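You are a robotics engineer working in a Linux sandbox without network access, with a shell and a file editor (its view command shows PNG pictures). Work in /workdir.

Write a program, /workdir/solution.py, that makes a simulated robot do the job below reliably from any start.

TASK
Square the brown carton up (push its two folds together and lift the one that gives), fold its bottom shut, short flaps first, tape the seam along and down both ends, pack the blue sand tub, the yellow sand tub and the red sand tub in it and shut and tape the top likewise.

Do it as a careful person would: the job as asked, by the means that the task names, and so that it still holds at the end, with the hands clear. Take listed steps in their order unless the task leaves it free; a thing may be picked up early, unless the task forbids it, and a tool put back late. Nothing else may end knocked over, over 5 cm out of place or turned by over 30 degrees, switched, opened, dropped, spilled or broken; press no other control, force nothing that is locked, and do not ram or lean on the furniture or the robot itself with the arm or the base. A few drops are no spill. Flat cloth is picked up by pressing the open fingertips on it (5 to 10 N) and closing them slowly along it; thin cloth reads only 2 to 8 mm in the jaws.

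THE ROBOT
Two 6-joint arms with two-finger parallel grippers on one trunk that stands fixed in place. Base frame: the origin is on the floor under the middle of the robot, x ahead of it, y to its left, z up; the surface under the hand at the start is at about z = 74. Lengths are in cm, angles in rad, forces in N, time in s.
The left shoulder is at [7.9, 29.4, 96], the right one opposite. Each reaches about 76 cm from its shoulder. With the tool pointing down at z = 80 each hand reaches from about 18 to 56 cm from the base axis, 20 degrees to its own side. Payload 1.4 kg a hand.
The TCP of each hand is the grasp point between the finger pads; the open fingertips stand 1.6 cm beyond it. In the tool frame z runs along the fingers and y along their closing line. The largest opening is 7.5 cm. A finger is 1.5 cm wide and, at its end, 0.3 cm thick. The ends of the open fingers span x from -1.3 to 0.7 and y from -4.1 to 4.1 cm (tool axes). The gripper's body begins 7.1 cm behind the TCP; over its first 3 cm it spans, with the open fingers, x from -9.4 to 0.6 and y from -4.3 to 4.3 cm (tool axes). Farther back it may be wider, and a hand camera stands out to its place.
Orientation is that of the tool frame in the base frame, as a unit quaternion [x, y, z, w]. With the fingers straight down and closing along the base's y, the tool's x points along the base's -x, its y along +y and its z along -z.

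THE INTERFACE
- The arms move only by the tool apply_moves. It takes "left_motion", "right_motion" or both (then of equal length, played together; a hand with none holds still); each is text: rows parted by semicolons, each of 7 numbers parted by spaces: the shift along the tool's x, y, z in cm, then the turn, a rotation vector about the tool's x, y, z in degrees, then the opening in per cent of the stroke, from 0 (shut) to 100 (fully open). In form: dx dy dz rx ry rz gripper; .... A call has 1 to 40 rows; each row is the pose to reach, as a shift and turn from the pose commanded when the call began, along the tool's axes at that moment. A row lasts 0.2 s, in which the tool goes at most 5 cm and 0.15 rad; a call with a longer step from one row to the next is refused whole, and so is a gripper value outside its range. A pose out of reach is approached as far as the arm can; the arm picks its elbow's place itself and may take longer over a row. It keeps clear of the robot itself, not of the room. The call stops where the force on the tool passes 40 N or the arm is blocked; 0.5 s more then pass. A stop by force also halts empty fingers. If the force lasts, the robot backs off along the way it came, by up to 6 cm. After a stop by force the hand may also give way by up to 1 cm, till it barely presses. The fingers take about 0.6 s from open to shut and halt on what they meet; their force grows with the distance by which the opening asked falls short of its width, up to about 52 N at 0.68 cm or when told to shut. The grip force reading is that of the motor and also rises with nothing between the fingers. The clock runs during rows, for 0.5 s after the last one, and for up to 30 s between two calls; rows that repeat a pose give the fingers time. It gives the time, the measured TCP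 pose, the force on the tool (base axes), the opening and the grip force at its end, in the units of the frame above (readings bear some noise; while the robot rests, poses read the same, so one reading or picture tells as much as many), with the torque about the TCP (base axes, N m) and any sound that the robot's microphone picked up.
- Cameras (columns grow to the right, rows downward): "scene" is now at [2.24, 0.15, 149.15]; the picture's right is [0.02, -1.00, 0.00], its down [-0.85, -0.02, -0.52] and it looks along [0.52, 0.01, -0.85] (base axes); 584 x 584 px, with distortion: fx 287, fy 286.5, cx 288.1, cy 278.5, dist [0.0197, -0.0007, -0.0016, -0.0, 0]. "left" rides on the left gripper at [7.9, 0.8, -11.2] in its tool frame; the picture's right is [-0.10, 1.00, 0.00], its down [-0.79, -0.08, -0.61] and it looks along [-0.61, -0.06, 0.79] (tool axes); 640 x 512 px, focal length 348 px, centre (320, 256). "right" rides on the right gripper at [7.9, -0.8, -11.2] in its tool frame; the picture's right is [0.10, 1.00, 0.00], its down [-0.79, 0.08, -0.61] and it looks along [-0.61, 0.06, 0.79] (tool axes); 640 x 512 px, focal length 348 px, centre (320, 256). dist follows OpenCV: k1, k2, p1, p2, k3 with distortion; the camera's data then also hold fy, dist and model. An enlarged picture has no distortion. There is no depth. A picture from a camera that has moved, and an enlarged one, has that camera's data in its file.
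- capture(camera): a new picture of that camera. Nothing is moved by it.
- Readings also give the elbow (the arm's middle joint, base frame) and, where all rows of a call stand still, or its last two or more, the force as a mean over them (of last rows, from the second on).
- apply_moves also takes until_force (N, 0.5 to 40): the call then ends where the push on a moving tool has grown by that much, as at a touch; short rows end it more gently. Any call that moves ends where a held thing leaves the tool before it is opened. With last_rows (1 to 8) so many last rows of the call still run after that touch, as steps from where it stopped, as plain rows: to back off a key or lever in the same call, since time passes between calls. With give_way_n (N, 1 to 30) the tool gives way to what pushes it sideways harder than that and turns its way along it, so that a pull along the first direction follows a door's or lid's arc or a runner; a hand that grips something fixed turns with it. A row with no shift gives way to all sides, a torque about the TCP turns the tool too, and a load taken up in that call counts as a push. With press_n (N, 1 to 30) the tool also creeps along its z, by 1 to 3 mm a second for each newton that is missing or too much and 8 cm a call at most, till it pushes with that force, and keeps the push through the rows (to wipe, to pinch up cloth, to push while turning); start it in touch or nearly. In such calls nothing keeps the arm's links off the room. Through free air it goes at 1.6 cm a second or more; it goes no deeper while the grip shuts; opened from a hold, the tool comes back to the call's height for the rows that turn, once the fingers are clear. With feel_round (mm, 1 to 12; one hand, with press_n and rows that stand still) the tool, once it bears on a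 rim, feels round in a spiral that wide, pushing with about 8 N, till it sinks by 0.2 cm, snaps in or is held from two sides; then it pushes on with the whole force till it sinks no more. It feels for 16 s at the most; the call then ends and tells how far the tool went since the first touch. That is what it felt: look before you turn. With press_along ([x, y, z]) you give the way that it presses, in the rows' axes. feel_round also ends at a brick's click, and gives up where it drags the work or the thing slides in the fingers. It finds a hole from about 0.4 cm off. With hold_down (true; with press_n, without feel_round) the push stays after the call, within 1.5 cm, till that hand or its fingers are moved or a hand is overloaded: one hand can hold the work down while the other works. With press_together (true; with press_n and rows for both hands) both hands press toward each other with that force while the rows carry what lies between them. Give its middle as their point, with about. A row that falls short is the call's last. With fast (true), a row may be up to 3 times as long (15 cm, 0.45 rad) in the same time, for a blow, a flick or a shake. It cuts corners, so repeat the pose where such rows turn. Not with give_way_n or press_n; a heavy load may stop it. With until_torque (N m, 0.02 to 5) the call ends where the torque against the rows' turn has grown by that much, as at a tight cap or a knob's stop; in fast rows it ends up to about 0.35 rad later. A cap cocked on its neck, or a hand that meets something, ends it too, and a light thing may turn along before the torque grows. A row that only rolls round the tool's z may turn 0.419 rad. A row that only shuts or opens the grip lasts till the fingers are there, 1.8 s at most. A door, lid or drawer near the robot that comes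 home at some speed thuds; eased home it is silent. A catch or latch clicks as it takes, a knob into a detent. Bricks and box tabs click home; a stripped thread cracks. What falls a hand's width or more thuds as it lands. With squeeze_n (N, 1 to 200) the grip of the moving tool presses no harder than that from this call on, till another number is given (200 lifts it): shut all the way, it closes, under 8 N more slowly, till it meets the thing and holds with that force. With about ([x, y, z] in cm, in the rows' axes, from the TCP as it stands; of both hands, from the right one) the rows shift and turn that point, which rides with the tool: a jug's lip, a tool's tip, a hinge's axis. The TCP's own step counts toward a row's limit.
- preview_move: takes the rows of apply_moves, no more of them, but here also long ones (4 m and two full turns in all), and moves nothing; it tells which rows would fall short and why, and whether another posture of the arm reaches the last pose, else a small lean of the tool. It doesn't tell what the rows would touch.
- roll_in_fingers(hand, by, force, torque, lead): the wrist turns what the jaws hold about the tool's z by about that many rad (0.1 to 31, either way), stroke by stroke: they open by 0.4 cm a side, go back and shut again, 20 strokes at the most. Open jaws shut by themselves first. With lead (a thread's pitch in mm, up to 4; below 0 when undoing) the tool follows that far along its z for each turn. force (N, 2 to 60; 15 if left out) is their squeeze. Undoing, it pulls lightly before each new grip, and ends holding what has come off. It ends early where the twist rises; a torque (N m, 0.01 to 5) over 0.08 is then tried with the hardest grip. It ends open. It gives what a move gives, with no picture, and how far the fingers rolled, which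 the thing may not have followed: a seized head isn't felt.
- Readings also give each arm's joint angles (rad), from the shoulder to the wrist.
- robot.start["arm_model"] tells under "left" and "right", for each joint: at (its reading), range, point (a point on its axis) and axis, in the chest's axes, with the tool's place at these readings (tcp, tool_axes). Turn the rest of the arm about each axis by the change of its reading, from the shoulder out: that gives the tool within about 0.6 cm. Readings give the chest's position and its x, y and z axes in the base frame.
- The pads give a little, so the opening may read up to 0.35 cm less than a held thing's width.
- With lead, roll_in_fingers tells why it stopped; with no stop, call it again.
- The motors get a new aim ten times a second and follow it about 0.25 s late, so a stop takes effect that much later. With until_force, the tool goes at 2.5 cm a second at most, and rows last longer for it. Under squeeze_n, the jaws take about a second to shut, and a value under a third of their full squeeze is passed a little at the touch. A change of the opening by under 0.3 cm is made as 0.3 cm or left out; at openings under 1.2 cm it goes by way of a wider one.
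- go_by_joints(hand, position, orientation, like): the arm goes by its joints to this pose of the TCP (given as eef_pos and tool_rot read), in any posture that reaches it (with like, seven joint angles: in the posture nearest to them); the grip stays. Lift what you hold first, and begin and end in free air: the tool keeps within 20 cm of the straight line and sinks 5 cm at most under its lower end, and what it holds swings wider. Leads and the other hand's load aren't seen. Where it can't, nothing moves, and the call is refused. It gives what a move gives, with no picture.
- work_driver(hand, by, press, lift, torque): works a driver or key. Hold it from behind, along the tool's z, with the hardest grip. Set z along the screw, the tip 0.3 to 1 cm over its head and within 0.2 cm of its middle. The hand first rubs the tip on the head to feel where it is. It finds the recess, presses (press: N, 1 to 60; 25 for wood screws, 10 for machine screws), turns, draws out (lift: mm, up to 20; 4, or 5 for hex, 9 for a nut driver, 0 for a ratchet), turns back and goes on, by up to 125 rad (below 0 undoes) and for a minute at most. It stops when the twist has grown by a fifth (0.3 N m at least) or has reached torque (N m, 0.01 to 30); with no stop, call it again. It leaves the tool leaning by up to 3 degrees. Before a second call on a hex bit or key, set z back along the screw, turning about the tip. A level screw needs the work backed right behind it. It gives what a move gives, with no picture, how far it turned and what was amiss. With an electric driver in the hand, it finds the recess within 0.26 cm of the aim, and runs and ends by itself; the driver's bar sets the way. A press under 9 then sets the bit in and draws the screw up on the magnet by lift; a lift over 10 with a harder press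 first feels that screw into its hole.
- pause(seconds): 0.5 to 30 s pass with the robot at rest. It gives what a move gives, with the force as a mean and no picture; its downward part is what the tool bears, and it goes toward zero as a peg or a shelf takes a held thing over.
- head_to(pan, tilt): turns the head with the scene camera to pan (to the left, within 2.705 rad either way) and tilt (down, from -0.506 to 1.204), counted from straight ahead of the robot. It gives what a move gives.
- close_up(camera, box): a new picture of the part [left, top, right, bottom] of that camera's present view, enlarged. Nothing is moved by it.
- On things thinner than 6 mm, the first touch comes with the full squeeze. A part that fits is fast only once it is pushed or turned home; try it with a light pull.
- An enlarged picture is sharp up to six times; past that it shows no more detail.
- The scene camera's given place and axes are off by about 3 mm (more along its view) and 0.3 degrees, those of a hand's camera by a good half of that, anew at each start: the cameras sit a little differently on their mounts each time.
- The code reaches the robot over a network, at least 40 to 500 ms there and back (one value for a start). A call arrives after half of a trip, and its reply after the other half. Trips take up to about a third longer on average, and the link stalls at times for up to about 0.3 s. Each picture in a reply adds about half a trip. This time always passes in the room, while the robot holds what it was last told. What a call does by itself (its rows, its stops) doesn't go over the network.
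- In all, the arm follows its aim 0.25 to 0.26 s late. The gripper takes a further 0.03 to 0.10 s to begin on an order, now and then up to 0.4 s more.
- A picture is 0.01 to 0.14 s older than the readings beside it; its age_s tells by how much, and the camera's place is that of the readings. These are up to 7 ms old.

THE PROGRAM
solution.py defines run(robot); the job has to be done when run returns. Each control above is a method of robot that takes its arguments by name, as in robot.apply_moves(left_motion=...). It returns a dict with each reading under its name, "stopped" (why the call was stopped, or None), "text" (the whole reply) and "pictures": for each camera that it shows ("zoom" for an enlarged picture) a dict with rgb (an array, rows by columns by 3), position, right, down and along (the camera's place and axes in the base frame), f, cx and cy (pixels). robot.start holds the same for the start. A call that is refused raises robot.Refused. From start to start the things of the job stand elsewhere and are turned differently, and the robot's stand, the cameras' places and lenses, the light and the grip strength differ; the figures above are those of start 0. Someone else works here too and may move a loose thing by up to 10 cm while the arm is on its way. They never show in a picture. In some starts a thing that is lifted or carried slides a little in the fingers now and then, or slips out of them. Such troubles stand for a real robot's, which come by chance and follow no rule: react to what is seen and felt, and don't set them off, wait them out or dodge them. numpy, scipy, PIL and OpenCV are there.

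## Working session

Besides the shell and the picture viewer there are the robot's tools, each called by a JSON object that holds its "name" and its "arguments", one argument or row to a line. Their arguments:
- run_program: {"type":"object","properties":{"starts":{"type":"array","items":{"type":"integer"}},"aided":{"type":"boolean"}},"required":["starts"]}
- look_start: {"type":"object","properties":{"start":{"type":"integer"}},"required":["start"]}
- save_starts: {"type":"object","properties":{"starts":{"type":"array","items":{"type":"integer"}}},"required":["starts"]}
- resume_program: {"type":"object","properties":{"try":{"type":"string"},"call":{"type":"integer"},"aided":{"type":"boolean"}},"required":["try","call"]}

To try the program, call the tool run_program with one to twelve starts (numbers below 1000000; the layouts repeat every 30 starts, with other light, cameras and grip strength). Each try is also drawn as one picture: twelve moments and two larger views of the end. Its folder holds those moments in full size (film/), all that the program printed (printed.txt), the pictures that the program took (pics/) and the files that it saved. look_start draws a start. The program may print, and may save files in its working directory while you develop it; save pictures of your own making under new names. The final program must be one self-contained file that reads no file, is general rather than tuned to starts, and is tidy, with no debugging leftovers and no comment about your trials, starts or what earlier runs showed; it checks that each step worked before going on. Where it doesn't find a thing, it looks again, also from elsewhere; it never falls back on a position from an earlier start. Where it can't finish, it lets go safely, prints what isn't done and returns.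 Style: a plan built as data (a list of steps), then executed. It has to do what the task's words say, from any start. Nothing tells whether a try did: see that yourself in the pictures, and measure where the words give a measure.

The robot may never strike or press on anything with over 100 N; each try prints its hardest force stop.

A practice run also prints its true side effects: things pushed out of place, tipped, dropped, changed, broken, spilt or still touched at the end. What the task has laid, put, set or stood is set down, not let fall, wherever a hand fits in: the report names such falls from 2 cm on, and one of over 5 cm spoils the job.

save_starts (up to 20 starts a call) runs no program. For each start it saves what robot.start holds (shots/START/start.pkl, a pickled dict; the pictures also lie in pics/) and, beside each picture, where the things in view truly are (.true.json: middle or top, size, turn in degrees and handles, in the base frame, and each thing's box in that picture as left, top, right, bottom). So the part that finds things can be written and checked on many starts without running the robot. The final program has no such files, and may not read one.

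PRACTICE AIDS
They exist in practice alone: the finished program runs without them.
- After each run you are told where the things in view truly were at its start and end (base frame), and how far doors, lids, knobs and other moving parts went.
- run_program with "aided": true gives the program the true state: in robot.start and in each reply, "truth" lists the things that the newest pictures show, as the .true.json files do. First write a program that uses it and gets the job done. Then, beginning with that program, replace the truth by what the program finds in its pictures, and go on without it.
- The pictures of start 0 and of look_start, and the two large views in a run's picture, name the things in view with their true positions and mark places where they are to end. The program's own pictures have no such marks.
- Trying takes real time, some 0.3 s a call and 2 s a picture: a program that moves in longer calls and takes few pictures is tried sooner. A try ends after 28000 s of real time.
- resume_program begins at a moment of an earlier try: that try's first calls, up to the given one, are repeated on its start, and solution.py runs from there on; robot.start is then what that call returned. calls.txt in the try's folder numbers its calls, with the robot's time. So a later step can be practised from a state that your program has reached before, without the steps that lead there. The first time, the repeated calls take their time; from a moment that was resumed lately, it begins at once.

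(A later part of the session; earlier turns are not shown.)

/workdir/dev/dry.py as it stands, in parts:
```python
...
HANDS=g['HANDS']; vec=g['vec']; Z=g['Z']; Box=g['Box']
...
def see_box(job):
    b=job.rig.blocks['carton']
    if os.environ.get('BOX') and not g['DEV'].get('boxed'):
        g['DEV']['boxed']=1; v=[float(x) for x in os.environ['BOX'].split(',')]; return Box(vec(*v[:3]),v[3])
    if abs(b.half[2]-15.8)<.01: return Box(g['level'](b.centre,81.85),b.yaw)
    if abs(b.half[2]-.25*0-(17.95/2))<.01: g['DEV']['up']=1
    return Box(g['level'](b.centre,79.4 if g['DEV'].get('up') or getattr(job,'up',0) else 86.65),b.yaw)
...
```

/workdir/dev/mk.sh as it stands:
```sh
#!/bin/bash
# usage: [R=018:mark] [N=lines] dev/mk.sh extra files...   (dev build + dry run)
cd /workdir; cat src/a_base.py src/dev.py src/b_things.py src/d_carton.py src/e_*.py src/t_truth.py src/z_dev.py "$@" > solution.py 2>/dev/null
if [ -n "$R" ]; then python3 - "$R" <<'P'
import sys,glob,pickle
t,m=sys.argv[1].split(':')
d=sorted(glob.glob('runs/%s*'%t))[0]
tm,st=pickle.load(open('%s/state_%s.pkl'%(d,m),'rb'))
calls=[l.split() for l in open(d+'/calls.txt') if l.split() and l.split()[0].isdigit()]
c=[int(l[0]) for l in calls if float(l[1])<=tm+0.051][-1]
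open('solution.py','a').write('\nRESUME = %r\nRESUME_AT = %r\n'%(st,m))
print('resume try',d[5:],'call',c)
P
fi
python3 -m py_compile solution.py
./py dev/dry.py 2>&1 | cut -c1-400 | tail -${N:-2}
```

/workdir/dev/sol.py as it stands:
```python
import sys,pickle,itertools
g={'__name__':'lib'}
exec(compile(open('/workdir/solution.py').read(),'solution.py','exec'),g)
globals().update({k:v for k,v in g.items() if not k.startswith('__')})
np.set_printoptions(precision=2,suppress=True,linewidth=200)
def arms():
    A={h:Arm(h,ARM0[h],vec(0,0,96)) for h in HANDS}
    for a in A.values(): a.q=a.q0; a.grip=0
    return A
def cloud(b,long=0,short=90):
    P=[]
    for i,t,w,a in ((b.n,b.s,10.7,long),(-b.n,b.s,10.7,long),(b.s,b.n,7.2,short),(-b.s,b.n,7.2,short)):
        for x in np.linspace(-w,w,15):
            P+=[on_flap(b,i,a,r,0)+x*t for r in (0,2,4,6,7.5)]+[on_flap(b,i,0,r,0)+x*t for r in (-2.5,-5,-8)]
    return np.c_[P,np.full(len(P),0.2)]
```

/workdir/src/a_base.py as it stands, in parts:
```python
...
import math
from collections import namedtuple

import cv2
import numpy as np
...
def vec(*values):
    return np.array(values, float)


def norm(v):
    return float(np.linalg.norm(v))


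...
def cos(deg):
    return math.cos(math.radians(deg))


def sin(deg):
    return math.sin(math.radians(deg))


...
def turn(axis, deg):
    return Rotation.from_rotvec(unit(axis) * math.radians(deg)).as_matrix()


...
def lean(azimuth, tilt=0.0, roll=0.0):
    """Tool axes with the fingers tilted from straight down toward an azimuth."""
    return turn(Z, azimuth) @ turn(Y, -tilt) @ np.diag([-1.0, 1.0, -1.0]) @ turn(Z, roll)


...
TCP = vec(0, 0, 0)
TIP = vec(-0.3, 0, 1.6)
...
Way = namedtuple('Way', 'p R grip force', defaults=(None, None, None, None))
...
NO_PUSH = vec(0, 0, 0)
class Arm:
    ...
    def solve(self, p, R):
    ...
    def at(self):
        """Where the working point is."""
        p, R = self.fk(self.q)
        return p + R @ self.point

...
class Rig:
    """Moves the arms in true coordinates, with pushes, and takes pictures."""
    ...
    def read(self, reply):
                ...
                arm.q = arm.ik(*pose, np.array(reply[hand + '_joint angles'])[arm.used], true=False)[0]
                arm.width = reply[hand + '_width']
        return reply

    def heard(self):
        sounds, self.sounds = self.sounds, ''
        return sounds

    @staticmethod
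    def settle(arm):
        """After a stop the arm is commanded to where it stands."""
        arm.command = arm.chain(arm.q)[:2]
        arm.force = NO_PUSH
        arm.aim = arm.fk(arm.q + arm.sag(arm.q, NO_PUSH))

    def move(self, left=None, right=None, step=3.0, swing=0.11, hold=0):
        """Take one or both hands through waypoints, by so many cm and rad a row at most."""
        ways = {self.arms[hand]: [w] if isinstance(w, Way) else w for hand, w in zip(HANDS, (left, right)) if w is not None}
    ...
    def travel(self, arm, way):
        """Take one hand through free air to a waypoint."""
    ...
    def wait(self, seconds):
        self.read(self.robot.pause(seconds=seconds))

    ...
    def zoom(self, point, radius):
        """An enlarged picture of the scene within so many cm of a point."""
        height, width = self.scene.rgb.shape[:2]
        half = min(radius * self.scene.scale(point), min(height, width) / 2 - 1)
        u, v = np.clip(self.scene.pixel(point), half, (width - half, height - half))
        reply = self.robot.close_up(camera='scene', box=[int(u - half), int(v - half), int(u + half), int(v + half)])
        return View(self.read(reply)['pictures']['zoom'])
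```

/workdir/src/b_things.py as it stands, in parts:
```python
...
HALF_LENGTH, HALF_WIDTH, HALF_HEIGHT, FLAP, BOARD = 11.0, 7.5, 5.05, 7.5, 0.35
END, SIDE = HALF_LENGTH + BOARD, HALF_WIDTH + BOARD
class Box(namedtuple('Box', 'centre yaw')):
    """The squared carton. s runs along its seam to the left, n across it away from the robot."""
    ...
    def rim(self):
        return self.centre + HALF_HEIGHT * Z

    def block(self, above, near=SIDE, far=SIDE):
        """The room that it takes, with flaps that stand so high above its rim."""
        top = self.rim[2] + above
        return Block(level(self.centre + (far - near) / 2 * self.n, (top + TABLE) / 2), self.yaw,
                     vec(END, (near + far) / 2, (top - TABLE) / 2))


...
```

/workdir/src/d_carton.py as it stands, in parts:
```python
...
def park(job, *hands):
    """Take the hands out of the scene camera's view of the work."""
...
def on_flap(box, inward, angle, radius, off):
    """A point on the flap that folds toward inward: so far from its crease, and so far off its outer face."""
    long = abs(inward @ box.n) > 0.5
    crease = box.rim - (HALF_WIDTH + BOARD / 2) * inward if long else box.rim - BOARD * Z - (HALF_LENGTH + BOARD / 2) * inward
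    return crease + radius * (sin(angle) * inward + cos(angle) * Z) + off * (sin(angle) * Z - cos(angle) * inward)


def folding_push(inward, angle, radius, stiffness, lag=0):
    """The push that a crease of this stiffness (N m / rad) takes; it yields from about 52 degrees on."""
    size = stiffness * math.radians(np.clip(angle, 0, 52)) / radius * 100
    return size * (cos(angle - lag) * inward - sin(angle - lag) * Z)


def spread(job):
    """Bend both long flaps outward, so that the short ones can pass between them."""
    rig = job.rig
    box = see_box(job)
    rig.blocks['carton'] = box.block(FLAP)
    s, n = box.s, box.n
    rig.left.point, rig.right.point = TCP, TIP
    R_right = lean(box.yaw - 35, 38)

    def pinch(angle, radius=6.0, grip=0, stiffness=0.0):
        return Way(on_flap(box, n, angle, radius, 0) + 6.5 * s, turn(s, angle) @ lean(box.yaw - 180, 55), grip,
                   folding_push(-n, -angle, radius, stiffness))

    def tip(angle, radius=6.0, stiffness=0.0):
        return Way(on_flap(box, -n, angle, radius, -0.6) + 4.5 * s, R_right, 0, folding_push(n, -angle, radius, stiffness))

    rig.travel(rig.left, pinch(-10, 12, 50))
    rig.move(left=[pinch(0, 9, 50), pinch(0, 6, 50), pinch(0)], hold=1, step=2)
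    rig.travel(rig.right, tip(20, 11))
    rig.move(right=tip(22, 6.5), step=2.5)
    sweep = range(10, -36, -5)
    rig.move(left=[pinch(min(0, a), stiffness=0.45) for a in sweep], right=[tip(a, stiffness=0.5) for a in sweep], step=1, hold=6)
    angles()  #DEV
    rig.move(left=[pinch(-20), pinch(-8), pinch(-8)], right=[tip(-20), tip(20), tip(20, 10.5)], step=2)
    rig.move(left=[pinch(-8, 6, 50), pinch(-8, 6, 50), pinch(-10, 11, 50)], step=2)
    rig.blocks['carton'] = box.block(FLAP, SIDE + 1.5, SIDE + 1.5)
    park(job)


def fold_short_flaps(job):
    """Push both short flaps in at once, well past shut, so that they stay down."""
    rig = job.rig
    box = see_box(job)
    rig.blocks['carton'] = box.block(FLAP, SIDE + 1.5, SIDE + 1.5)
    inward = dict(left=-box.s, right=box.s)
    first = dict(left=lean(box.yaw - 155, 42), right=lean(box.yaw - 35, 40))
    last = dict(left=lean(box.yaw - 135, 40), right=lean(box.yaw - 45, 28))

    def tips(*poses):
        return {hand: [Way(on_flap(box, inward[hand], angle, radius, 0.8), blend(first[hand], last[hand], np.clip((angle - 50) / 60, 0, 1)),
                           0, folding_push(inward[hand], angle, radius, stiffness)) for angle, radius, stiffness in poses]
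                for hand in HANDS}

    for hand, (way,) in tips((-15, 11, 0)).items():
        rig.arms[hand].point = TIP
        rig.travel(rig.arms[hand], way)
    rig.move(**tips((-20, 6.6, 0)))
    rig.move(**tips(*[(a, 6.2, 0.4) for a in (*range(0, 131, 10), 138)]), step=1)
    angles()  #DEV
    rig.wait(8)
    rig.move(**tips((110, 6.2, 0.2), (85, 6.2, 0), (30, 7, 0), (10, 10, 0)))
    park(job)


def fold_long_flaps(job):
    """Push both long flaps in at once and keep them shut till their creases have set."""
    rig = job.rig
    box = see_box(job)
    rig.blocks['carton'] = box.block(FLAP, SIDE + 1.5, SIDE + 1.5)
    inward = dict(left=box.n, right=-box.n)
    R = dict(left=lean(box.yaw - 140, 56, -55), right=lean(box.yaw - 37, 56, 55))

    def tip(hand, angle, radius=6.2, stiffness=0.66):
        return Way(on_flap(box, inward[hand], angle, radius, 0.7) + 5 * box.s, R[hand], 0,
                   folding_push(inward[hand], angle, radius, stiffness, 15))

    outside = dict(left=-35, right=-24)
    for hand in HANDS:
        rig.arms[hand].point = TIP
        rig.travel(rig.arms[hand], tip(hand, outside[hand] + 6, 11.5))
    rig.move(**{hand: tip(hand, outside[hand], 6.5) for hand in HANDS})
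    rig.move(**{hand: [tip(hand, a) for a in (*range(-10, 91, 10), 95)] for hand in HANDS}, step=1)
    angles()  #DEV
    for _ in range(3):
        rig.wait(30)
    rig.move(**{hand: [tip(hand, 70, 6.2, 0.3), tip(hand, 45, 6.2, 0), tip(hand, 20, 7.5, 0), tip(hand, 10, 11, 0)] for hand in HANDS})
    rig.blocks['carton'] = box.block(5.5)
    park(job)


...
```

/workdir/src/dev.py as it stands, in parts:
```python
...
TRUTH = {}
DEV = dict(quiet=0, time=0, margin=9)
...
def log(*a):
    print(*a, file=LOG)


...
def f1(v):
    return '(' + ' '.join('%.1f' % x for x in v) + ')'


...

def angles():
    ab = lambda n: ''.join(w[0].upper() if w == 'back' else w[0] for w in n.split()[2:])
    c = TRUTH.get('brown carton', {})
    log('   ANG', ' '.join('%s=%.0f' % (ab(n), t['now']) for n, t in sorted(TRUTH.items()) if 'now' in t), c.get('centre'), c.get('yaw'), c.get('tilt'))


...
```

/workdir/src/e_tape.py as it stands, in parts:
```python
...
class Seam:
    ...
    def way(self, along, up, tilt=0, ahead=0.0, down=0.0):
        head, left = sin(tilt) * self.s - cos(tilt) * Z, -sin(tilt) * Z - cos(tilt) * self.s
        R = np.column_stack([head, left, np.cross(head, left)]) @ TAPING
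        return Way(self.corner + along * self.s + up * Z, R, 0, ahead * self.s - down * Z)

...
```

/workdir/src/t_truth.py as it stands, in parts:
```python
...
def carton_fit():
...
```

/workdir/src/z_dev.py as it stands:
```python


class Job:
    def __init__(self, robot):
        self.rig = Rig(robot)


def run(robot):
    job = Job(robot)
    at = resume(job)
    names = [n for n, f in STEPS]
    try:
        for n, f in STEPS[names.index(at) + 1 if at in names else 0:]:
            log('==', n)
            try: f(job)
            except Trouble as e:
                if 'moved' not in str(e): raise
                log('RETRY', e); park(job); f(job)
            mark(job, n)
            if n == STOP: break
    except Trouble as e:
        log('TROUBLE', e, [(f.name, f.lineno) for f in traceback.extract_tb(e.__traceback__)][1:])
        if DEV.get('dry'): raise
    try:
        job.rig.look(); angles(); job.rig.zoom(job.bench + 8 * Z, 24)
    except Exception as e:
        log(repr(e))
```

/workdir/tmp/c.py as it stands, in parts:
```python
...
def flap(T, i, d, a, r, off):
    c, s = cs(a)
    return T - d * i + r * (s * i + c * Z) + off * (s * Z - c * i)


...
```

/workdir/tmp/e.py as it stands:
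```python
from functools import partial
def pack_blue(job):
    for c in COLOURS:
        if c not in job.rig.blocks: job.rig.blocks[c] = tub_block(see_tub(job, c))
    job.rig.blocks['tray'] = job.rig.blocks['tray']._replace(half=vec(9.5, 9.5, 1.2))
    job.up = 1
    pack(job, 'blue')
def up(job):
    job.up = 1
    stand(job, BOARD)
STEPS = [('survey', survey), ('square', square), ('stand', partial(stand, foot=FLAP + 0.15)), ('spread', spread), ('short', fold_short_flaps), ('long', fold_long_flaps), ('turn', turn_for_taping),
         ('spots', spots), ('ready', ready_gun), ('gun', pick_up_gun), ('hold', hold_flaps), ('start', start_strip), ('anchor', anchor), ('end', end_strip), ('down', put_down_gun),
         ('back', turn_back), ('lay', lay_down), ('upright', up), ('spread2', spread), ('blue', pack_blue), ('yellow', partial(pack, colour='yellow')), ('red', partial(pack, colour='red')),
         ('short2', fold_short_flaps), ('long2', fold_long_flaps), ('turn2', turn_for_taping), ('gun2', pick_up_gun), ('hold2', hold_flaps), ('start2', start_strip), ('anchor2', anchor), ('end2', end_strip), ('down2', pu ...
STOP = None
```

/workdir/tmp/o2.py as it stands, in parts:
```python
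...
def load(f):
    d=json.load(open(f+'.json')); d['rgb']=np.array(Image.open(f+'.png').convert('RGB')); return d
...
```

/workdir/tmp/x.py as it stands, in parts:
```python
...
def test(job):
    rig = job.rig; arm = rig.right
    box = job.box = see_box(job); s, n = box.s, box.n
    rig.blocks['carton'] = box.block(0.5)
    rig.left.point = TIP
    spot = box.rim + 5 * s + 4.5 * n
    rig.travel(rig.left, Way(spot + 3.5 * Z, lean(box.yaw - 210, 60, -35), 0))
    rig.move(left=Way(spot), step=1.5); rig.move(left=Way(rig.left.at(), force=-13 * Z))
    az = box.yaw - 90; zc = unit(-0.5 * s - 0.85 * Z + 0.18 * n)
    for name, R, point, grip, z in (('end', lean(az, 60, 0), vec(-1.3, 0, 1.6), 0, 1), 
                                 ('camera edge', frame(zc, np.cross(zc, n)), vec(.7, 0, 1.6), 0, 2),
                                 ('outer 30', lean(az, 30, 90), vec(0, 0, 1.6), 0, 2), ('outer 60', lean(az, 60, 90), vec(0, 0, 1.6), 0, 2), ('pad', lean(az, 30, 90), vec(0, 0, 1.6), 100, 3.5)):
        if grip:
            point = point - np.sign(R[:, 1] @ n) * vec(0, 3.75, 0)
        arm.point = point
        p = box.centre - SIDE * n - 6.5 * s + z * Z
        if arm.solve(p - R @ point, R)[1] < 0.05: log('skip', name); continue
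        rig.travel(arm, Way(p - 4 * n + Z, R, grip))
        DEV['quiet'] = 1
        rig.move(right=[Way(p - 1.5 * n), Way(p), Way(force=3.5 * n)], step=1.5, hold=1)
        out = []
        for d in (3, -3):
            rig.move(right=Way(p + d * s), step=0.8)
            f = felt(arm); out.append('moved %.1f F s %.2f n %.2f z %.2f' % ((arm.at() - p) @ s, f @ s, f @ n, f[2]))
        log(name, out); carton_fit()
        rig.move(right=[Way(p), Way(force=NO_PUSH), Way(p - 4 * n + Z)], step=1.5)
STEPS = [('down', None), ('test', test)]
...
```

View /workdir/tmp/m.png

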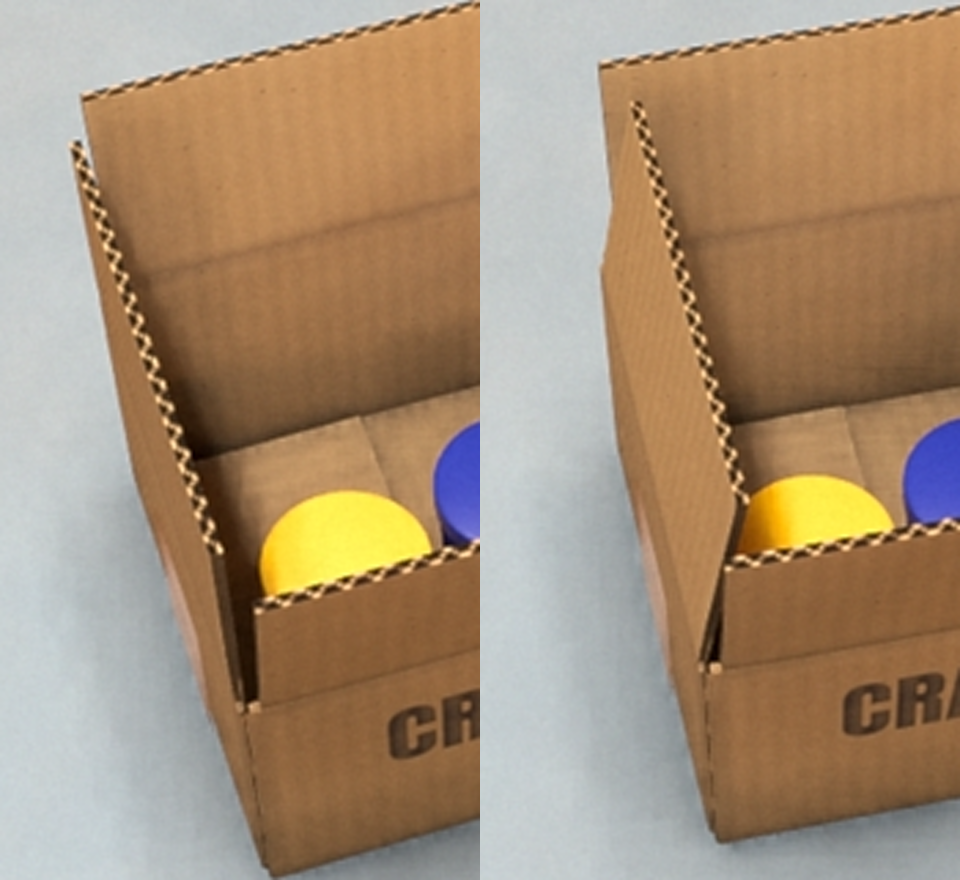

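```bash
cd /workdir && python3 - <<'P'
s=open('src/d_carton.py').read()
s=s.replace("""    rig.move(**tips(*[(a, 6.2, 0.4) for a in (*range(0, 131, 10), 138)]), step=1)
    angles()  #DEV
""","""    DEV['quiet'] = 1
    for a in (*range(0, 131, 10), 138):
        rig.move(**tips((a, 6.2, 0.4)), step=1)
        x, now = carton_fit() or (box.centre, {})
        log(a, *['%s flap %.0f tip in %.1f up %.1f n %.1f' % (h[0], max(now.get('brown carton %s %s flap' % (h, e), -99) for e in ['top']), (rig.arms[h].at() - x[:3]) @ inward[h] + 11.17, rig.arms[h].at()[2] - box.rim[2] + BOARD, (rig.arms[h].at() - x[:3]) @ box.n) for h in HANDS], 'want %.1f %.1f' % (6.2 * sin(a) - 0.8 * cos(a), 6.2 * cos(a) + 0.8 * sin(a)))
    DEV['quiet'] = 0
    angles()  #DEV
""")
open('src/d_carton.py','w').write(s)
P
sed -i "s/^STOP = .*/STOP = 'short2'/" tmp/e.py; R=055:red N=3 BOX=45.7,-20.2,79.4,88 dev/mk.sh tmp/e.py | grep -v '^t[0-9]' | tr '\n' ' '
```

```text
resume try 055_start28 call 275    margin 0.38  DRY OK arms gap 1.7 time 46 cpu 0.4 
```

{"name": "resume_program", "arguments": {
  "try": "055_start28",
  "call": 275,
  "aided": true
}}

```text
start 28: the program ran to its end; ended at 855 s after 27 calls; force stops 0; side effects: none; picture: runs/056_start28/film.png
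truly, at the start (base frame, cm): brown carton middle [51.5, -16.0, 74.2], turned -90.0 degrees; blue sand tub middle [49.5, 13.7, 76.5], turned -109.0 degrees; brown carton inside top [47.0, -16.0, 81.8], turned -90.0 degrees; yellow sand tub middle [52.3, 4.3, 76.5], turned -71.0 degrees; red sand tub middle [58.5, 12.0, 76.5], turned -102.0 degrees; brown carton left bottom flap middle [43.0, -12.5, 74.8], turned to 0.0 degrees (shut 90.0, open 0.0); brown carton front bottom flap middle [42.6, -16.0, 74.2], turned to 0.0 degrees (shut 90.0, open 0.0); brown carton back bottom flap middle [42.6, -31.0, 75.1], turned to 0.0 degrees (shut 90.0, open 0.0); brown carton left wall middle [51.5, -12.5, 74.8], turned to 2.0 degrees (shut 90.0, open 0.0); brown carton back wall middle [51.5, -31.0, 75.1], turned to 178.0 degrees (shut 90.0, open 0.0); brown carton left top flap middle [60.0, -12.5, 74.8], turned to 0.0 degrees (shut 90.0, open 0.0); brown carton front top flap middle [60.4, -16.0, 74.2], turned to 0.0 degrees (shut 90.0, open 0.0); folded yellow t-shirt middle [51.8, 35.8, 77.1], turned -89.0 degrees; folded yellow t-shirt middle [52.9, 35.1, 75.0], turned -91.0 degrees; brown carton back top flap middle [60.4, -31.0, 75.1], turned to 0.0 degrees (shut 90.0, open 0.0); order tray middle [53.5, 9.0, 74.6], turned -90.0 degrees
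truly, at the end (base frame, cm): brown carton middle [53.5, -26.2, 79.2], turned -97.0 degrees; blue sand tub middle [46.7, -24.9, 76.4], turned -9.0 degrees; yellow sand tub middle [46.1, -18.4, 76.8], turned -5.0 degrees; red sand tub middle [44.3, -30.5, 76.8], turned 107.0 degrees; brown carton back top flap middle [37.5, -24.3, 88.0], turned to -11.3 degrees (shut 90.0, open 0.0); brown carton right top flap middle [44.8, -32.7, 84.9], turned to 75.2 degrees (shut 90.0, open 0.0); brown carton right wall middle [44.4, -36.4, 79.2], turned to 88.9 degrees (shut 90.0, open 0.0); brown carton back wall middle [38.2, -24.4, 79.2], turned to 91.1 degrees (shut 90.0, open 0.0); folded yellow t-shirt middle [51.8, 35.8, 77.1], turned -89.0 degrees; brown carton right bottom flap middle [44.8, -32.6, 74.5], turned to 89.7 degrees (shut 90.0, open 0.0); red tape gun middle [51.1, -47.5, 76.9], turned 52.0 degrees; folded yellow t-shirt middle [52.9, 35.1, 75.0], turned -91.0 degrees; brown carton front top flap middle [53.8, -26.2, 88.1], turned to -4.9 degrees (shut 90.0, open 0.0); brown carton front bottom flap middle [49.7, -25.7, 74.2], turned to 90.0 degrees (shut 90.0, open 0.0)
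truly, parts that move: brown carton left bottom flap turns from 90 (shut) to 0 (open) degrees: 0 at the start, 0 to 89.9 on the way, 89.7 at the end; brown carton front bottom flap turns from 90 (shut) to 0 (open) degrees: 0 at the start, 0 to 90.2 on the way, 90 at the end; brown carton back bottom flap turns from 90 (shut) to 0 (open) degrees: 0 at the start, 0 to 90 on the way, 90 at the end; brown carton left wall turns from 90 (shut) to 0 (open) degrees: 2 at the start, 2 to 88.9 on the way, 88.9 at the end; brown carton back wall turns from 90 (shut) to 0 (open) degrees: 178 at the start, 91.1 to 178 on the way, 91.1 at the end; brown carton left top flap turns from 90 (shut) to 0 (open) degrees: 0 at the start, 0 to 25.7 on the way, 10.2 at the end; brown carton front top flap turns from 90 (shut) to 0 (open) degrees: 0 at the start, -20.4 to 8.5 on the way, -4.9 at the end; brown carton back top flap turns from 90 (shut) to 0 (open) degrees: 0 at the start, -35.1 to 0.9 on the way, -11.3 at the end
```

```bash
cd /workdir && D=$(ls -d runs/* | tail -1); paste -d' ' <(grep '^[0-9]* l flap' $D/log.txt) <(grep CARTON $D/log.txt | tail -n +2 | cut -c11-50)
```

```text
0 l flap -0 tip in -1.0 up 6.2 n 0.1 r flap -0 tip in -0.8 up 5.9 n 0.1 want -0.8 6.2 (46.0 -20.1 79.3) yaw 88 roll -0 pitch -
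10 l flap 3 tip in 0.4 up 6.3 n 0.2 r flap 5 tip in -0.0 up 6.1 n -0.0 want 0.3 6.2 (46.0 -20.1 79.3) yaw 88 roll -0 pitch -
20 l flap 8 tip in 1.0 up 5.8 n 0.3 r flap 13 tip in 0.9 up 5.9 n 0.0 want 1.4 6.1 (46.0 -20.1 79.2) yaw 88 roll 0 pitch -0
30 l flap 13 tip in 1.4 up 4.9 n 0.1 r flap 22 tip in 1.9 up 5.7 n -0.0 want 2.4 5.8 (46.1 -20.1 79.2) yaw 88 roll -0 pitch 0
40 l flap 16 tip in 1.5 up 3.6 n -0.2 r flap 33 tip in 2.9 up 5.1 n -0.1 want 3.4 5.3 (46.0 -20.1 79.2) yaw 88 roll -0 pitch -
50 l flap 13 tip in 0.9 up 2.0 n -0.5 r flap 47 tip in 4.1 up 4.1 n -0.2 want 4.2 4.6 (46.0 -20.4 79.2) yaw 87 roll -0 pitch -
60 l flap 13 tip in 0.8 up 1.2 n -0.4 r flap 57 tip in 4.7 up 3.4 n -0.2 want 5.0 3.8 (46.0 -20.5 79.2) yaw 87 roll -0 pitch -
70 l flap 15 tip in 0.6 up 0.6 n -0.3 r flap 74 tip in 5.5 up 2.1 n -0.2 want 5.6 2.9 (45.9 -21.0 79.2) yaw 87 roll 0 pitch -0
80 l flap 17 tip in 0.5 up -0.2 n -0.1 r flap 85 tip in 6.2 up 1.1 n -0.4 want 6.0 1.9 (45.9 -21.5 79.2) yaw 86 roll 0 pitch 0 
90 l flap 17 tip in 0.5 up -0.3 n 0.0 r flap 96 tip in 6.9 up -0.1 n -0.6 want 6.2 0.8 (46.0 -22.0 79.2) yaw 85 roll 0 pitch -0
100 l flap 17 tip in 0.4 up -0.4 n 0.3 r flap 105 tip in 7.3 up -1.2 n -0.9 want 6.2 -0.3 (46.2 -22.7 79.2) yaw 84 roll 0 pitch 0 
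110 l flap 25 tip in -0.2 up -3.1 n 0.1 r flap 112 tip in 7.2 up -2.1 n -0.9 want 6.1 -1.4 (46.2 -22.9 79.2) yaw 84 roll 0 pitch -0
120 l flap 26 tip in -1.0 up -4.5 n -0.0 r flap 118 tip in 7.3 up -3.3 n -1.2 want 5.8 -2.4 (46.1 -23.3 79.2) yaw 84 roll 0 pitch -0
130 l flap 25 tip in -2.2 up -6.0 n -0.6 r flap 122 tip in 7.1 up -4.2 n -1.2 want 5.3 -3.4 (46.1 -23.6 79.2) yaw 84 roll 0 pitch -0
138 l flap 20 tip in -3.3 up -7.0 n -0.6 r flap 126 tip in 6.8 up -4.6 n -1.2 want 4.7 -4.1 (46.1 -23.6 79.2) yaw 84 roll 0 pitch -0
```

```bash
cd /workdir
python3 - <<'P'
s=open('src/a_base.py').read()
s=s.replace('''    @staticmethod
    def row_count''','''    def follow(self, left, right, slack=3.0):
        """Take both hands through waypoints against a load, making up at each for how far the soft arms fell short."""
        extras = np.zeros((2, 3))
        for ways in zip(left, right):
            self.move(*(way._replace(p=way.p + extra) for way, extra in zip(ways, extras)), step=1)
            misses = np.array([way.p - arm.at() for way, arm in zip(ways, self.arms.values())])
            dev_follow(misses, extras)  #DEV
            extras += 0.8 * misses
            extras /= np.maximum(1, np.linalg.norm(extras, axis=1, keepdims=True) / slack)
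        return np.linalg.norm(misses, axis=1).max()

    @staticmethod
    def row_count''')
s=s.replace("        extras = np.zeros((2, 3))\n","        extras = np.zeros((2, 3))\n        DEV['quiet'] = 1  #DEV\n").replace("        return np.linalg.norm(misses, axis=1).max()","        DEV['quiet'] = 0  #DEV\n        return np.linalg.norm(misses, axis=1).max()")
open('src/a_base.py','w').write(s)
s=open('src/dev.py').read()
s=s.replace("def angles():","""def dev_follow(m, e):
    if not DEV.get('dry'):
        log('   F', ' '.join('%.0f' % TRUTH.get('brown carton %s %s flap' % (w, 'top' if DEV.get('top') else 'bottom'), {}).get('now', -99) for w in ('left', 'right', 'back', 'front')), 'miss', f1(m[0]), f1(m[1]), 'extra', f1(e[0]), f1(e[1]))


def angles():""")
open('src/dev.py','w').write(s)
s=open('src/d_carton.py').read()
i=s.index("    DEV['quiet'] = 1\n    for a in (*range(0, 131"); j=s.index("    rig.move(**tips((110")
s=s[:i]+"""    DEV['top'] = box.centre[2] < 83  #DEV
    rig.follow(**tips(*[(a, 6.0, 0.4) for a in range(0, 131, 10)]))
    angles()  #DEV
    for _ in range(2):
        rig.wait(30)
"""+s[j:]
s=s.replace("folding_push(inward[hand], angle, radius, stiffness)) for","folding_push(inward[hand], angle, radius, stiffness, 12)) for")
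s=s.replace("    rig.move(**{hand: [tip(hand, a) for a in (*range(-10, 91, 10), 95)] for hand in HANDS}, step=1)","    DEV['top'] = box.centre[2] < 83  #DEV\n    rig.follow(**{hand: [tip(hand, a) for a in (*range(-10, 91, 10), 93)] for hand in HANDS})")
open('src/d_carton.py','w').write(s)
P
sed -i "s/^STOP = .*/STOP = None/" tmp/e.py; R=055:red N=3 BOX=45.7,-20.2,79.4,88 dev/mk.sh tmp/e.py | grep -v '^t[0-9]' | tr '\n' ' '
```

```text
resume try 055_start28 call 275    margin 0.38  DRY OK arms gap 1.1 time 367 cpu 2.6 
```

{"name": "resume_program", "arguments": {
  "try": "055_start28",
  "call": 275,
  "aided": true
}}

```text
start 28: the program ran to its end; ended at 1046 s after 52 calls; force stops 0; side effects: none; picture: runs/057_start28/film.png
truly, at the start (base frame, cm): brown carton middle [51.5, -16.0, 74.2], turned -90.0 degrees; blue sand tub middle [49.5, 13.7, 76.5], turned -109.0 degrees; brown carton inside top [47.0, -16.0, 81.8], turned -90.0 degrees; yellow sand tub middle [52.3, 4.3, 76.5], turned -71.0 degrees; red sand tub middle [58.5, 12.0, 76.5], turned -102.0 degrees; brown carton left bottom flap middle [43.0, -12.5, 74.8], turned to 0.0 degrees (shut 90.0, open 0.0); brown carton front bottom flap middle [42.6, -16.0, 74.2], turned to 0.0 degrees (shut 90.0, open 0.0); brown carton back bottom flap middle [42.6, -31.0, 75.1], turned to 0.0 degrees (shut 90.0, open 0.0); brown carton left wall middle [51.5, -12.5, 74.8], turned to 2.0 degrees (shut 90.0, open 0.0); brown carton back wall middle [51.5, -31.0, 75.1], turned to 178.0 degrees (shut 90.0, open 0.0); brown carton left top flap middle [60.0, -12.5, 74.8], turned to 0.0 degrees (shut 90.0, open 0.0); brown carton front top flap middle [60.4, -16.0, 74.2], turned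 to 0.0 degrees (shut 90.0, open 0.0); folded yellow t-shirt middle [51.8, 35.8, 77.1], turned -89.0 degrees; folded yellow t-shirt middle [52.9, 35.1, 75.0], turned -91.0 degrees; brown carton back top flap middle [60.4, -31.0, 75.1], turned to 0.0 degrees (shut 90.0, open 0.0); order tray middle [53.5, 9.0, 74.6], turned -90.0 degrees
truly, at the end (base frame, cm): brown carton middle [49.2, -35.2, 79.5], turned -143.0 degrees; brown carton right top flap middle [38.4, -33.4, 84.8], turned to 78.0 degrees (shut 90.0, open 0.0); brown carton right wall middle [35.5, -35.8, 79.3], turned to 88.8 degrees (shut 90.0, open 0.0); brown carton front top flap middle [49.2, -35.2, 88.3], turned to -1.4 degrees (shut 90.0, open 0.0); brown carton back top flap middle [39.5, -22.7, 88.1], turned to -4.9 degrees (shut 90.0, open 0.0); folded yellow t-shirt middle [51.8, 35.8, 77.1], turned -89.0 degrees; brown carton back wall middle [39.8, -23.0, 79.2], turned to 91.2 degrees (shut 90.0, open 0.0); red tape gun middle [51.1, -47.5, 76.9], turned 52.0 degrees; folded yellow t-shirt middle [52.9, 35.1, 75.0], turned -91.0 degrees; brown carton front bottom flap middle [46.9, -32.2, 74.3], turned to 89.7 degrees (shut 90.0, open 0.0); brown carton left top flap middle [50.5, -24.7, 84.8], turned to 78.2 degrees (shut 90.0, open 0.0)
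truly, parts that move: brown carton left bottom flap turns from 90 (shut) to 0 (open) degrees: 0 at the start, 0 to 89.8 on the way, 89.7 at the end; brown carton front bottom flap turns from 90 (shut) to 0 (open) degrees: 0 at the start, 0 to 90.1 on the way, 89.7 at the end; brown carton back bottom flap turns from 90 (shut) to 0 (open) degrees: 0 at the start, 0 to 0 on the way, 0 at the end; brown carton left wall turns from 90 (shut) to 0 (open) degrees: 2 at the start, 2 to 88.9 on the way, 88.8 at the end; brown carton back wall turns from 90 (shut) to 0 (open) degrees: 178 at the start, 91.1 to 178 on the way, 91.2 at the end; brown carton left top flap turns from 90 (shut) to 0 (open) degrees: 0 at the start, 0 to 130 on the way, 78.2 at the end; brown carton front top flap turns from 90 (shut) to 0 (open) degrees: 0 at the start, -5.2 to 8.3 on the way, -1.4 at the end; brown carton back top flap turns from 90 (shut) to 0 (open) degrees: 0 at the start, -11.4 to 6.9 on the way, -4.9 at the end
```

```bash
cd /workdir && D=$(ls -d runs/* | tail -1); cut -c1-130 $D/log.txt | grep -v '^t[0-9]* [lr] (\|^MARK' | head -90
```

```text
== short2
   CARTON (46.0 -20.1 79.2) yaw 88 roll 0 pitch -0 a 89 cost 0.01 6
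   ANG Btf=-11 Bw=91 rbf=90 rtf=-0 rw=89 [53.7, -20.3, 79.2] -92.0 90
   F -0 -0 -11 -5 miss (-0.0 -0.1 0.0) (-0.1 0.1 0.2) extra (0.0 0.0 0.0) (0.0 0.0 0.0)
   F 4 6 -11 -5 miss (-0.1 0.3 -0.2) (0.0 0.2 0.0) extra (-0.0 -0.1 0.0) (-0.1 0.1 0.1)
   F 8 14 -11 -5 miss (-0.3 -0.2 0.1) (0.0 0.2 -0.1) extra (-0.1 0.1 -0.1) (-0.1 0.2 0.1)
   F 15 24 -11 -5 miss (-0.1 -0.5 0.2) (0.0 0.1 -0.2) extra (-0.3 -0.1 -0.1) (-0.0 0.4 0.1)
   F 30 39 -11 -5 miss (0.3 -0.1 0.3) (0.1 -0.4 0.2) extra (-0.4 -0.5 0.1) (-0.0 0.4 -0.1)
   F 44 45 -11 -5 miss (0.3 0.1 0.4) (0.1 -0.1 -0.0) extra (-0.2 -0.6 0.3) (0.1 0.1 0.1)
   F 50 57 -11 -5 miss (0.3 -0.2 0.1) (0.1 -0.1 0.1) extra (0.0 -0.4 0.6) (0.2 -0.0 0.1)
   F 66 69 -11 -5 miss (0.3 -0.1 0.2) (0.1 -0.0 0.2) extra (0.3 -0.6 0.7) (0.3 -0.1 0.2)
   F 82 79 -11 -5 miss (0.2 -0.2 0.4) (0.1 0.1 0.2) extra (0.5 -0.7 0.9) (0.3 -0.1 0.3)
   F 95 89 -11 -5 miss (0.1 -0.4 0.4) (0.1 0.2 0.1) extra (0.7 -0.9 1.2) (0.4 -0.1 0.5)
   F 104 100 -11 -5 miss (0.1 0.4 0.2) (0.1 0.4 0.1) extra (0.8 -1.1 1.5) (0.5 0.1 0.6)
   F 117 109 -11 -5 miss (-0.1 -0.1 0.2) (0.0 0.4 -0.1) extra (0.9 -0.8 1.7) (0.5 0.4 0.6)
   F 130 122 -11 -5 miss (0.1 -0.4 0.3) (0.5 0.3 0.3) extra (0.8 -0.9 1.8) (0.6 0.7 0.6)
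   F 130 129 -11 -5 miss (0.0 0.2 -0.4) (0.5 -0.0 0.1) extra (0.9 -1.2 2.1) (1.0 1.0 0.8)
   ANG Btf=-11 Bw=91 fbf=90 ftf=-5 lbf=90 ltf=130 lw=89 rbf=90 rtf=129 rw=89 [53.7, -20.3, 79.2] -92.0 90
== long2
   CARTON (46.0 -20.1 79.2) yaw 88 roll -0 pitch 0 a 89 cost 0.01 6
   ANG Btf=-11 Bw=91 rbf=90 rtf=78 rw=89 [53.7, -20.3, 79.2] -92.0 90
   F 78 78 -10 2 miss (0.3 -0.1 0.1) (-0.8 -0.0 -0.7) extra (0.0 0.0 0.0) (0.0 0.0 0.0)
   F 78 78 -2 8 miss (0.4 -0.1 0.2) (-0.8 0.1 -0.7) extra (0.2 -0.1 0.1) (-0.7 -0.0 -0.6)
   F 79 78 6 8 miss (0.5 -0.2 0.3) (-0.9 0.4 -1.1) extra (0.6 -0.2 0.3) (-1.3 0.0 -1.2)
   F 78 78 7 8 miss (0.7 -0.0 0.6) (-1.3 0.3 -2.0) extra (0.9 -0.3 0.5) (-2.0 0.3 -2.1)
   F 78 78 -6 1 miss (-3.4 -1.7 0.3) (4.2 -1.0 3.0) extra (1.5 -0.3 1.0) (-1.9 0.4 -2.3)
   F 78 78 -5 1 miss (-2.4 -0.9 -0.3) (2.9 -0.3 2.6) extra (-1.2 -1.7 1.2) (1.5 -0.5 0.1)
   F 78 78 -5 1 miss (-1.2 -1.8 1.8) (3.1 -0.1 2.6) extra (-2.3 -1.8 0.7) (2.6 -0.5 1.5)
   F 78 78 -5 1 miss (-0.3 -2.2 3.1) (3.5 0.1 3.2) extra (-1.9 -1.9 1.3) (2.4 -0.3 1.7)
   F 83 78 -5 1 miss (0.2 -2.5 3.7) (3.2 0.0 2.8) extra (-1.1 -1.9 2.0) (2.3 -0.1 1.9)
   F 89 78 -7 -0 miss (0.7 -2.9 4.6) (2.6 0.0 2.2) extra (-0.4 -1.8 2.3) (2.3 -0.0 2.0)
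   F 93 78 -9 -1 miss (1.7 -3.1 5.3) (2.1 -0.0 1.2) extra (0.1 -1.7 2.5) (2.3 -0.0 1.9)
   F 97 78 -10 -1 miss (1.7 -3.2 5.6) (1.9 -0.0 1.1) extra (0.5 -1.6 2.5) (2.4 -0.0 1.8)
   ANG Btf=-10 Bw=91 fbf=90 ftf=-1 ltf=97 lw=89 rbf=90 rtf=78 rw=89 [47.5, -32.8, 84.2] -142.0 110
== turn2
   CARTON (44.5 -29.1 79.3) yaw 37 roll 0 pitch -1 a 89 cost 0.03 9
   ANG Btf=-5 Bw=91 fbf=90 ftf=-1 ltf=78 rbf=90 rtf=78 rw=89 [49.2, -35.2, 79.5] -143.0 91
UNREACHABLE travel left [ 56.4 -15.7  83.9] [ 0.56  1.54  0.03  1.53  0.76 -0.16] -0.751
TROUBLE the left hand cannot reach its place [('turn_for_taping', 789), ('swivel', 782), ('carry', 760), ('travel', 388)]
   ANG Btf=-5 Bw=91 fbf=90 ftf=-1 ltf=78 rbf=90 rtf=78 rw=89 [49.2, -35.2, 79.5] -143.0 91
```

```bash
cd /workdir
python3 - <<'P'
s=open('src/d_carton.py').read()
s=s.replace('''def spread(job):''','''def pinch_near_flap(box, angle, radius=6.0, grip=0, force=NO_PUSH):
    """The left hand's place on the near long flap."""
    return Way(on_flap(box, box.n, angle, radius, 0) + 6.5 * box.s, turn(box.s, angle) @ lean(box.yaw - 180, 55), grip, force)


def spread(job):''')
s=s.replace("""        return Way(on_flap(box, n, angle, radius, 0) + 6.5 * s, turn(s, angle) @ lean(box.yaw - 180, 55), grip,
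                   folding_push(-n, -angle, radius, stiffness))
""","""        return pinch_near_flap(box, angle, radius, grip, folding_push(-n, -angle, radius, stiffness))
""")
s=s.replace("""    for _ in range(2):
        rig.wait(30)
""","    rig.wait(10)\n").replace("""    for _ in range(3):
        rig.wait(30)
""","    rig.wait(12)\n")
s=s.replace('''def fold_long_flaps(job):
    """Push both long flaps in at once and keep them shut till their creases have set."""''','''def tuck(job):
    """Hold both short flaps down with one open hand, and start the long flaps over them."""
    rig = job.rig
    box = see_box(job)
    rig.blocks['carton'] = box.block(FLAP, SIDE + 1.5, SIDE + 1.5)
    s, n = box.s, box.n
    pinch = partial(pinch_near_flap, box)
    rig.left.point = TCP
    rig.travel(rig.left, pinch(-10, 12, 50))
    rig.move(left=[pinch(-8, 9, 50), pinch(-8, 6, 50), pinch(-8), pinch(-8), pinch(3)], step=2)
    R = lean(box.yaw, 26, 90)
    rig.right.point = TIP + 3.9 * np.sign(R[:, 1] @ s) * Y
    spot = box.rim + 5.2 * s - 1.6 * n - 1.2 * Z
    rig.travel(rig.right, Way(spot + 14 * Z - 5 * s + 2 * n, R, 100))
    rig.move(right=[Way(spot + 7 * Z - 2 * s), Way(spot + 3.5 * Z), Way(spot, force=-5 * Z)], step=1.5)
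    angles(); rig.zoom(box.rim, 18)  #DEV
    rig.move(left=pinch(30, force=2 * n - 2 * Z), swing=0.06)
    angles()  #DEV
    rig.move(right=[Way(spot + 3 * Z, force=NO_PUSH), Way(spot + 7 * Z - 2 * s + 0.5 * n), Way(spot + 14 * Z - 5 * s + 2 * n)], step=2)
    angles()  #DEV
    R = lean(box.yaw - 37, 56, 55)

    def tip(angle, radius=6.2, stiffness=0.6):
        return Way(on_flap(box, -n, angle, radius, 0.7) - s, R, 0, folding_push(-n, angle, radius, stiffness, 15))

    rig.right.point = TIP
    rig.travel(rig.right, tip(-18, 11.5))
    rig.move(right=tip(-24, 6.5))
    DEV['top'] = box.centre[2] < 83  #DEV
    angles_ = range(-10, 66, 11)
    rig.follow([pinch(max(30, a), force=-tip(a).force @ n * n - 3 * Z) for a in angles_], [tip(a) for a in angles_])
    rig.wait(8)
    rig.move(left=[pinch(45), pinch(35), pinch(35)], right=[tip(45, 6.2, 0.2), tip(15, 7, 0), tip(5, 11, 0)])
    rig.move(left=[pinch(33, 6, 45), pinch(33, 6, 45), pinch(28, 11, 45)], step=2)
    rig.blocks['carton'] = box.block(6.5)
    park(job)


def fold_long_flaps(job, begin=-10):
    """Push both long flaps in at once and keep them shut till their creases have set."""''')
s=s.replace("outside = dict(left=-35, right=-24)","outside = dict(left=begin - 25, right=begin - 14)")
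s=s.replace("for a in (*range(-10, 91, 10), 93)] for hand","for a in (*range(begin, 91, 10), 93)] for hand")
s=s.replace("""    rig.follow(**tips(*[(a, 6.0, 0.4) for a in range(0, 131, 10)]))""","""    rig.follow(**tips(*[(a, 6.0, 0.4) for a in range(0, deepest + 1, 10)]))""").replace("def fold_short_flaps(job):","def fold_short_flaps(job, deepest=140):")
s=s.replace("range(-10, 66, 11)","range(-10, 68, 11)")
open('src/d_carton.py','w').write(s)
s=open('src/a_base.py').read()
s=s.replace("from collections import namedtuple\n","from collections import namedtuple\nfrom functools import partial\n")
open('src/a_base.py','w').write(s)
s=open('tmp/e.py').read()
s=s.replace("('short2', fold_short_flaps), ('long2', fold_long_flaps)","('short2', partial(fold_short_flaps, deepest=120)), ('tuck', tuck), ('long2', partial(fold_long_flaps, begin=30))")
open('tmp/e.py','w').write(s)
P
R=057:short2 N=100 BOX=45.7,-20.2,79.4,88 dev/mk.sh tmp/e.py | sed -n '1,/== turn2/p' | cut -c1-150 | sed 's/e([^)]*)//g'
```

```text
resume try 057_start28 call 300
== tuck
t7 l (36.2 -13.4 96.3)  w3.8 
t9 l (38.6 -13.4 90.4)  w0.0 
t13 r (46.1 -20.0 97.2)  w7.5 
t16 r (44.3 -14.9 83.2)  F(0.0 0.0 -5.0)lag(-0.4 -0.9 -1.6) w7.5 
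   arms gap 3.0 0/1
t19 l (41.3 -13.5 89.6)  F(2.0 -0.1 -2.0)lag(1.2 0.4 -1.1) w0.0 
   arms gap 1.8 0/0
t21 r (46.1 -20.0 97.2)  w7.5 
t24 r (57.6 -21.6 95.2)  w0.0 
t25 r (56.6 -21.6 90.1)  w0.0 
UNREACHABLE left [ 42.7 -13.6  88.4] [ 0.63  1.55  0.03  1.27  0.41 -0.33] -0.025
TROUBLE the left hand cannot reach its place [('tuck', 738), ('follow', 302), ('move', 295), ('commands', 324)]
DRY FAIL Troubl [('run', 1277), ('tuck', 738), ('follow', 302), ('move', 295), ('commands', 324)]
```

```bash
cd /workdir && cat > tmp/s.py <<'P'
exec(open('/workdir/dev/sol.py').read())
A=arms(); a=A['left']
for z in (79.4,86.65):
  for t in (55,65,75,85):
    for along in (6.5,8):
      o=[]
      for ang,r in ((-35,6),(-10,12),(0,6),(30,6),(45,6),(60,6),(30,11)):
        m=9
        for c,y in (((46,-16),90),((50,-16),90),((46,-23),90),((50,-23),90)):
            b=Box(vec(*c,z),y); R=turn(b.s,ang)@lean(y-180,t); p=on_flap(b,b.n,ang,r,0)+along*b.s
            m=min(m,a.solve(p,R)[1])
        o.append(m)
      print(z,t,along,np.round(o,2))
P
./py tmp/s.py; ./py - <<'P'
import pickle,numpy as np
L=pickle.load(open('/workdir/dev/layouts.pkl','rb'))
print([(i,tuple(int(x) for x in L[i]['d'])) for i in range(30)])
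P
```

```text
79.4 55 6.5 [ 0.82  0.96  0.83 -0.07 -0.23 -0.37 -0.21]
79.4 55 8 [ 0.77  0.94  0.82 -0.06 -0.22 -0.32 -0.18]
79.4 65 6.5 [ 0.74  0.82  0.71  0.44 -0.01 -0.11 -0.04]
79.4 65 8 [ 0.69  0.8   0.69  0.43  0.3  -0.09 -0.  ]
79.4 75 6.5 [0.55 0.69 0.61 0.4  0.31 0.24 0.38]
79.4 75 8 [0.53 0.67 0.58 0.38 0.29 0.21 0.36]
79.4 85 6.5 [0.25 0.6  0.52 0.43 0.39 0.36 0.41]
79.4 85 8 [0.23 0.57 0.51 0.4  0.36 0.33 0.38]
86.65 55 6.5 [ 0.96  0.94  0.83 -0.15 -0.29 -0.41 -0.29]
86.65 55 8 [ 0.91  0.94  0.82 -0.12 -0.26 -0.39 -0.27]
86.65 65 6.5 [ 0.85  0.82  0.71  0.44 -0.08 -0.14 -0.14]
86.65 65 8 [ 0.8   0.8   0.69  0.43 -0.05 -0.13 -0.1 ]
86.65 75 6.5 [0.77 0.69 0.61 0.4  0.31 0.24 0.38]
86.65 75 8 [0.73 0.67 0.58 0.38 0.29 0.21 0.36]
86.65 85 6.5 [0.55 0.6  0.54 0.43 0.39 0.36 0.41]
86.65 85 8 [0.54 0.57 0.51 0.4  0.36 0.33 0.38]
[(0, (-5, 5)), (1, (0, 0)), (2, (5, 0)), (3, (0, 0)), (4, (0, 0)), (5, (-5, 10)), (6, (0, 0)), (7, (-5, 0)), (8, (5, 5)), (9, (0, -5)), (10, (-5, 5)), (11, (0, -5)), (12, (-5, 5)), (13, (0, 0)), (14, (0, -10)), (15, (0, -5)), (16, (0, 0)), (17, (5, -5)), (18, (0, 0)), (19, (5, 5)), (20, (5, 0)), (21, (0, 0)), (22, (0, 5)), (23, (-5, -10)), (24, (0, 0)), (25, (-5, 10)), (26, (0, 0)), (27, (0, 10)), (28, (0, 0)), (29, (0, 0))]
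```

```bash
cd /workdir && python3 - <<'P'
s=open('src/d_carton.py').read()
s=s.replace('''def pinch_near_flap(box, angle, radius=6.0, grip=0, force=NO_PUSH):
    """The left hand's place on the near long flap."""
    return Way(on_flap(box, box.n, angle, radius, 0) + 6.5 * box.s, turn(box.s, angle) @ lean(box.yaw - 180, 55), grip, force)
''','''def pinch_near_flap(box, along, tilt, angle, radius=6.0, grip=0, force=NO_PUSH):
    """The left hand's place on the near long flap."""
    return Way(on_flap(box, box.n, angle, radius, 0) + along * box.s, turn(box.s, angle) @ lean(box.yaw - 180, tilt), grip, force)
''')
s=s.replace("pinch_near_flap(box, angle, radius, grip, folding","pinch_near_flap(box, 6.5, 55, angle, radius, grip, folding").replace("partial(pinch_near_flap, box)","partial(pinch_near_flap, box, 8.5, 78)")
open('src/d_carton.py','w').write(s)
P
R=057:short2 N=100 BOX=45.7,-20.2,79.4,88 dev/mk.sh tmp/e.py | grep -v '^t[0-9]' | tr '\n' ' '
```

```text
resume try 057_start28 call 300    margin 0.16  == long2    arms gap 2.2 0/0    arms gap 1.5 0/0    arms gap 1.1 0/0    arms gap 1.1 0/0    arms gap 1.4 0/0    margin 0.38  == turn2    margin 0.27  == gun2    margin 0.39  == hold2    margin 0.52  == start2    margin 0.51  == anchor2    margin 0.63  == end2    margin 0.46     margin 0.38  == down2    margin 0.38  == home    margin 0.38  DRY OK arms gap 1.1 time 243 cpu 2.6 
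```

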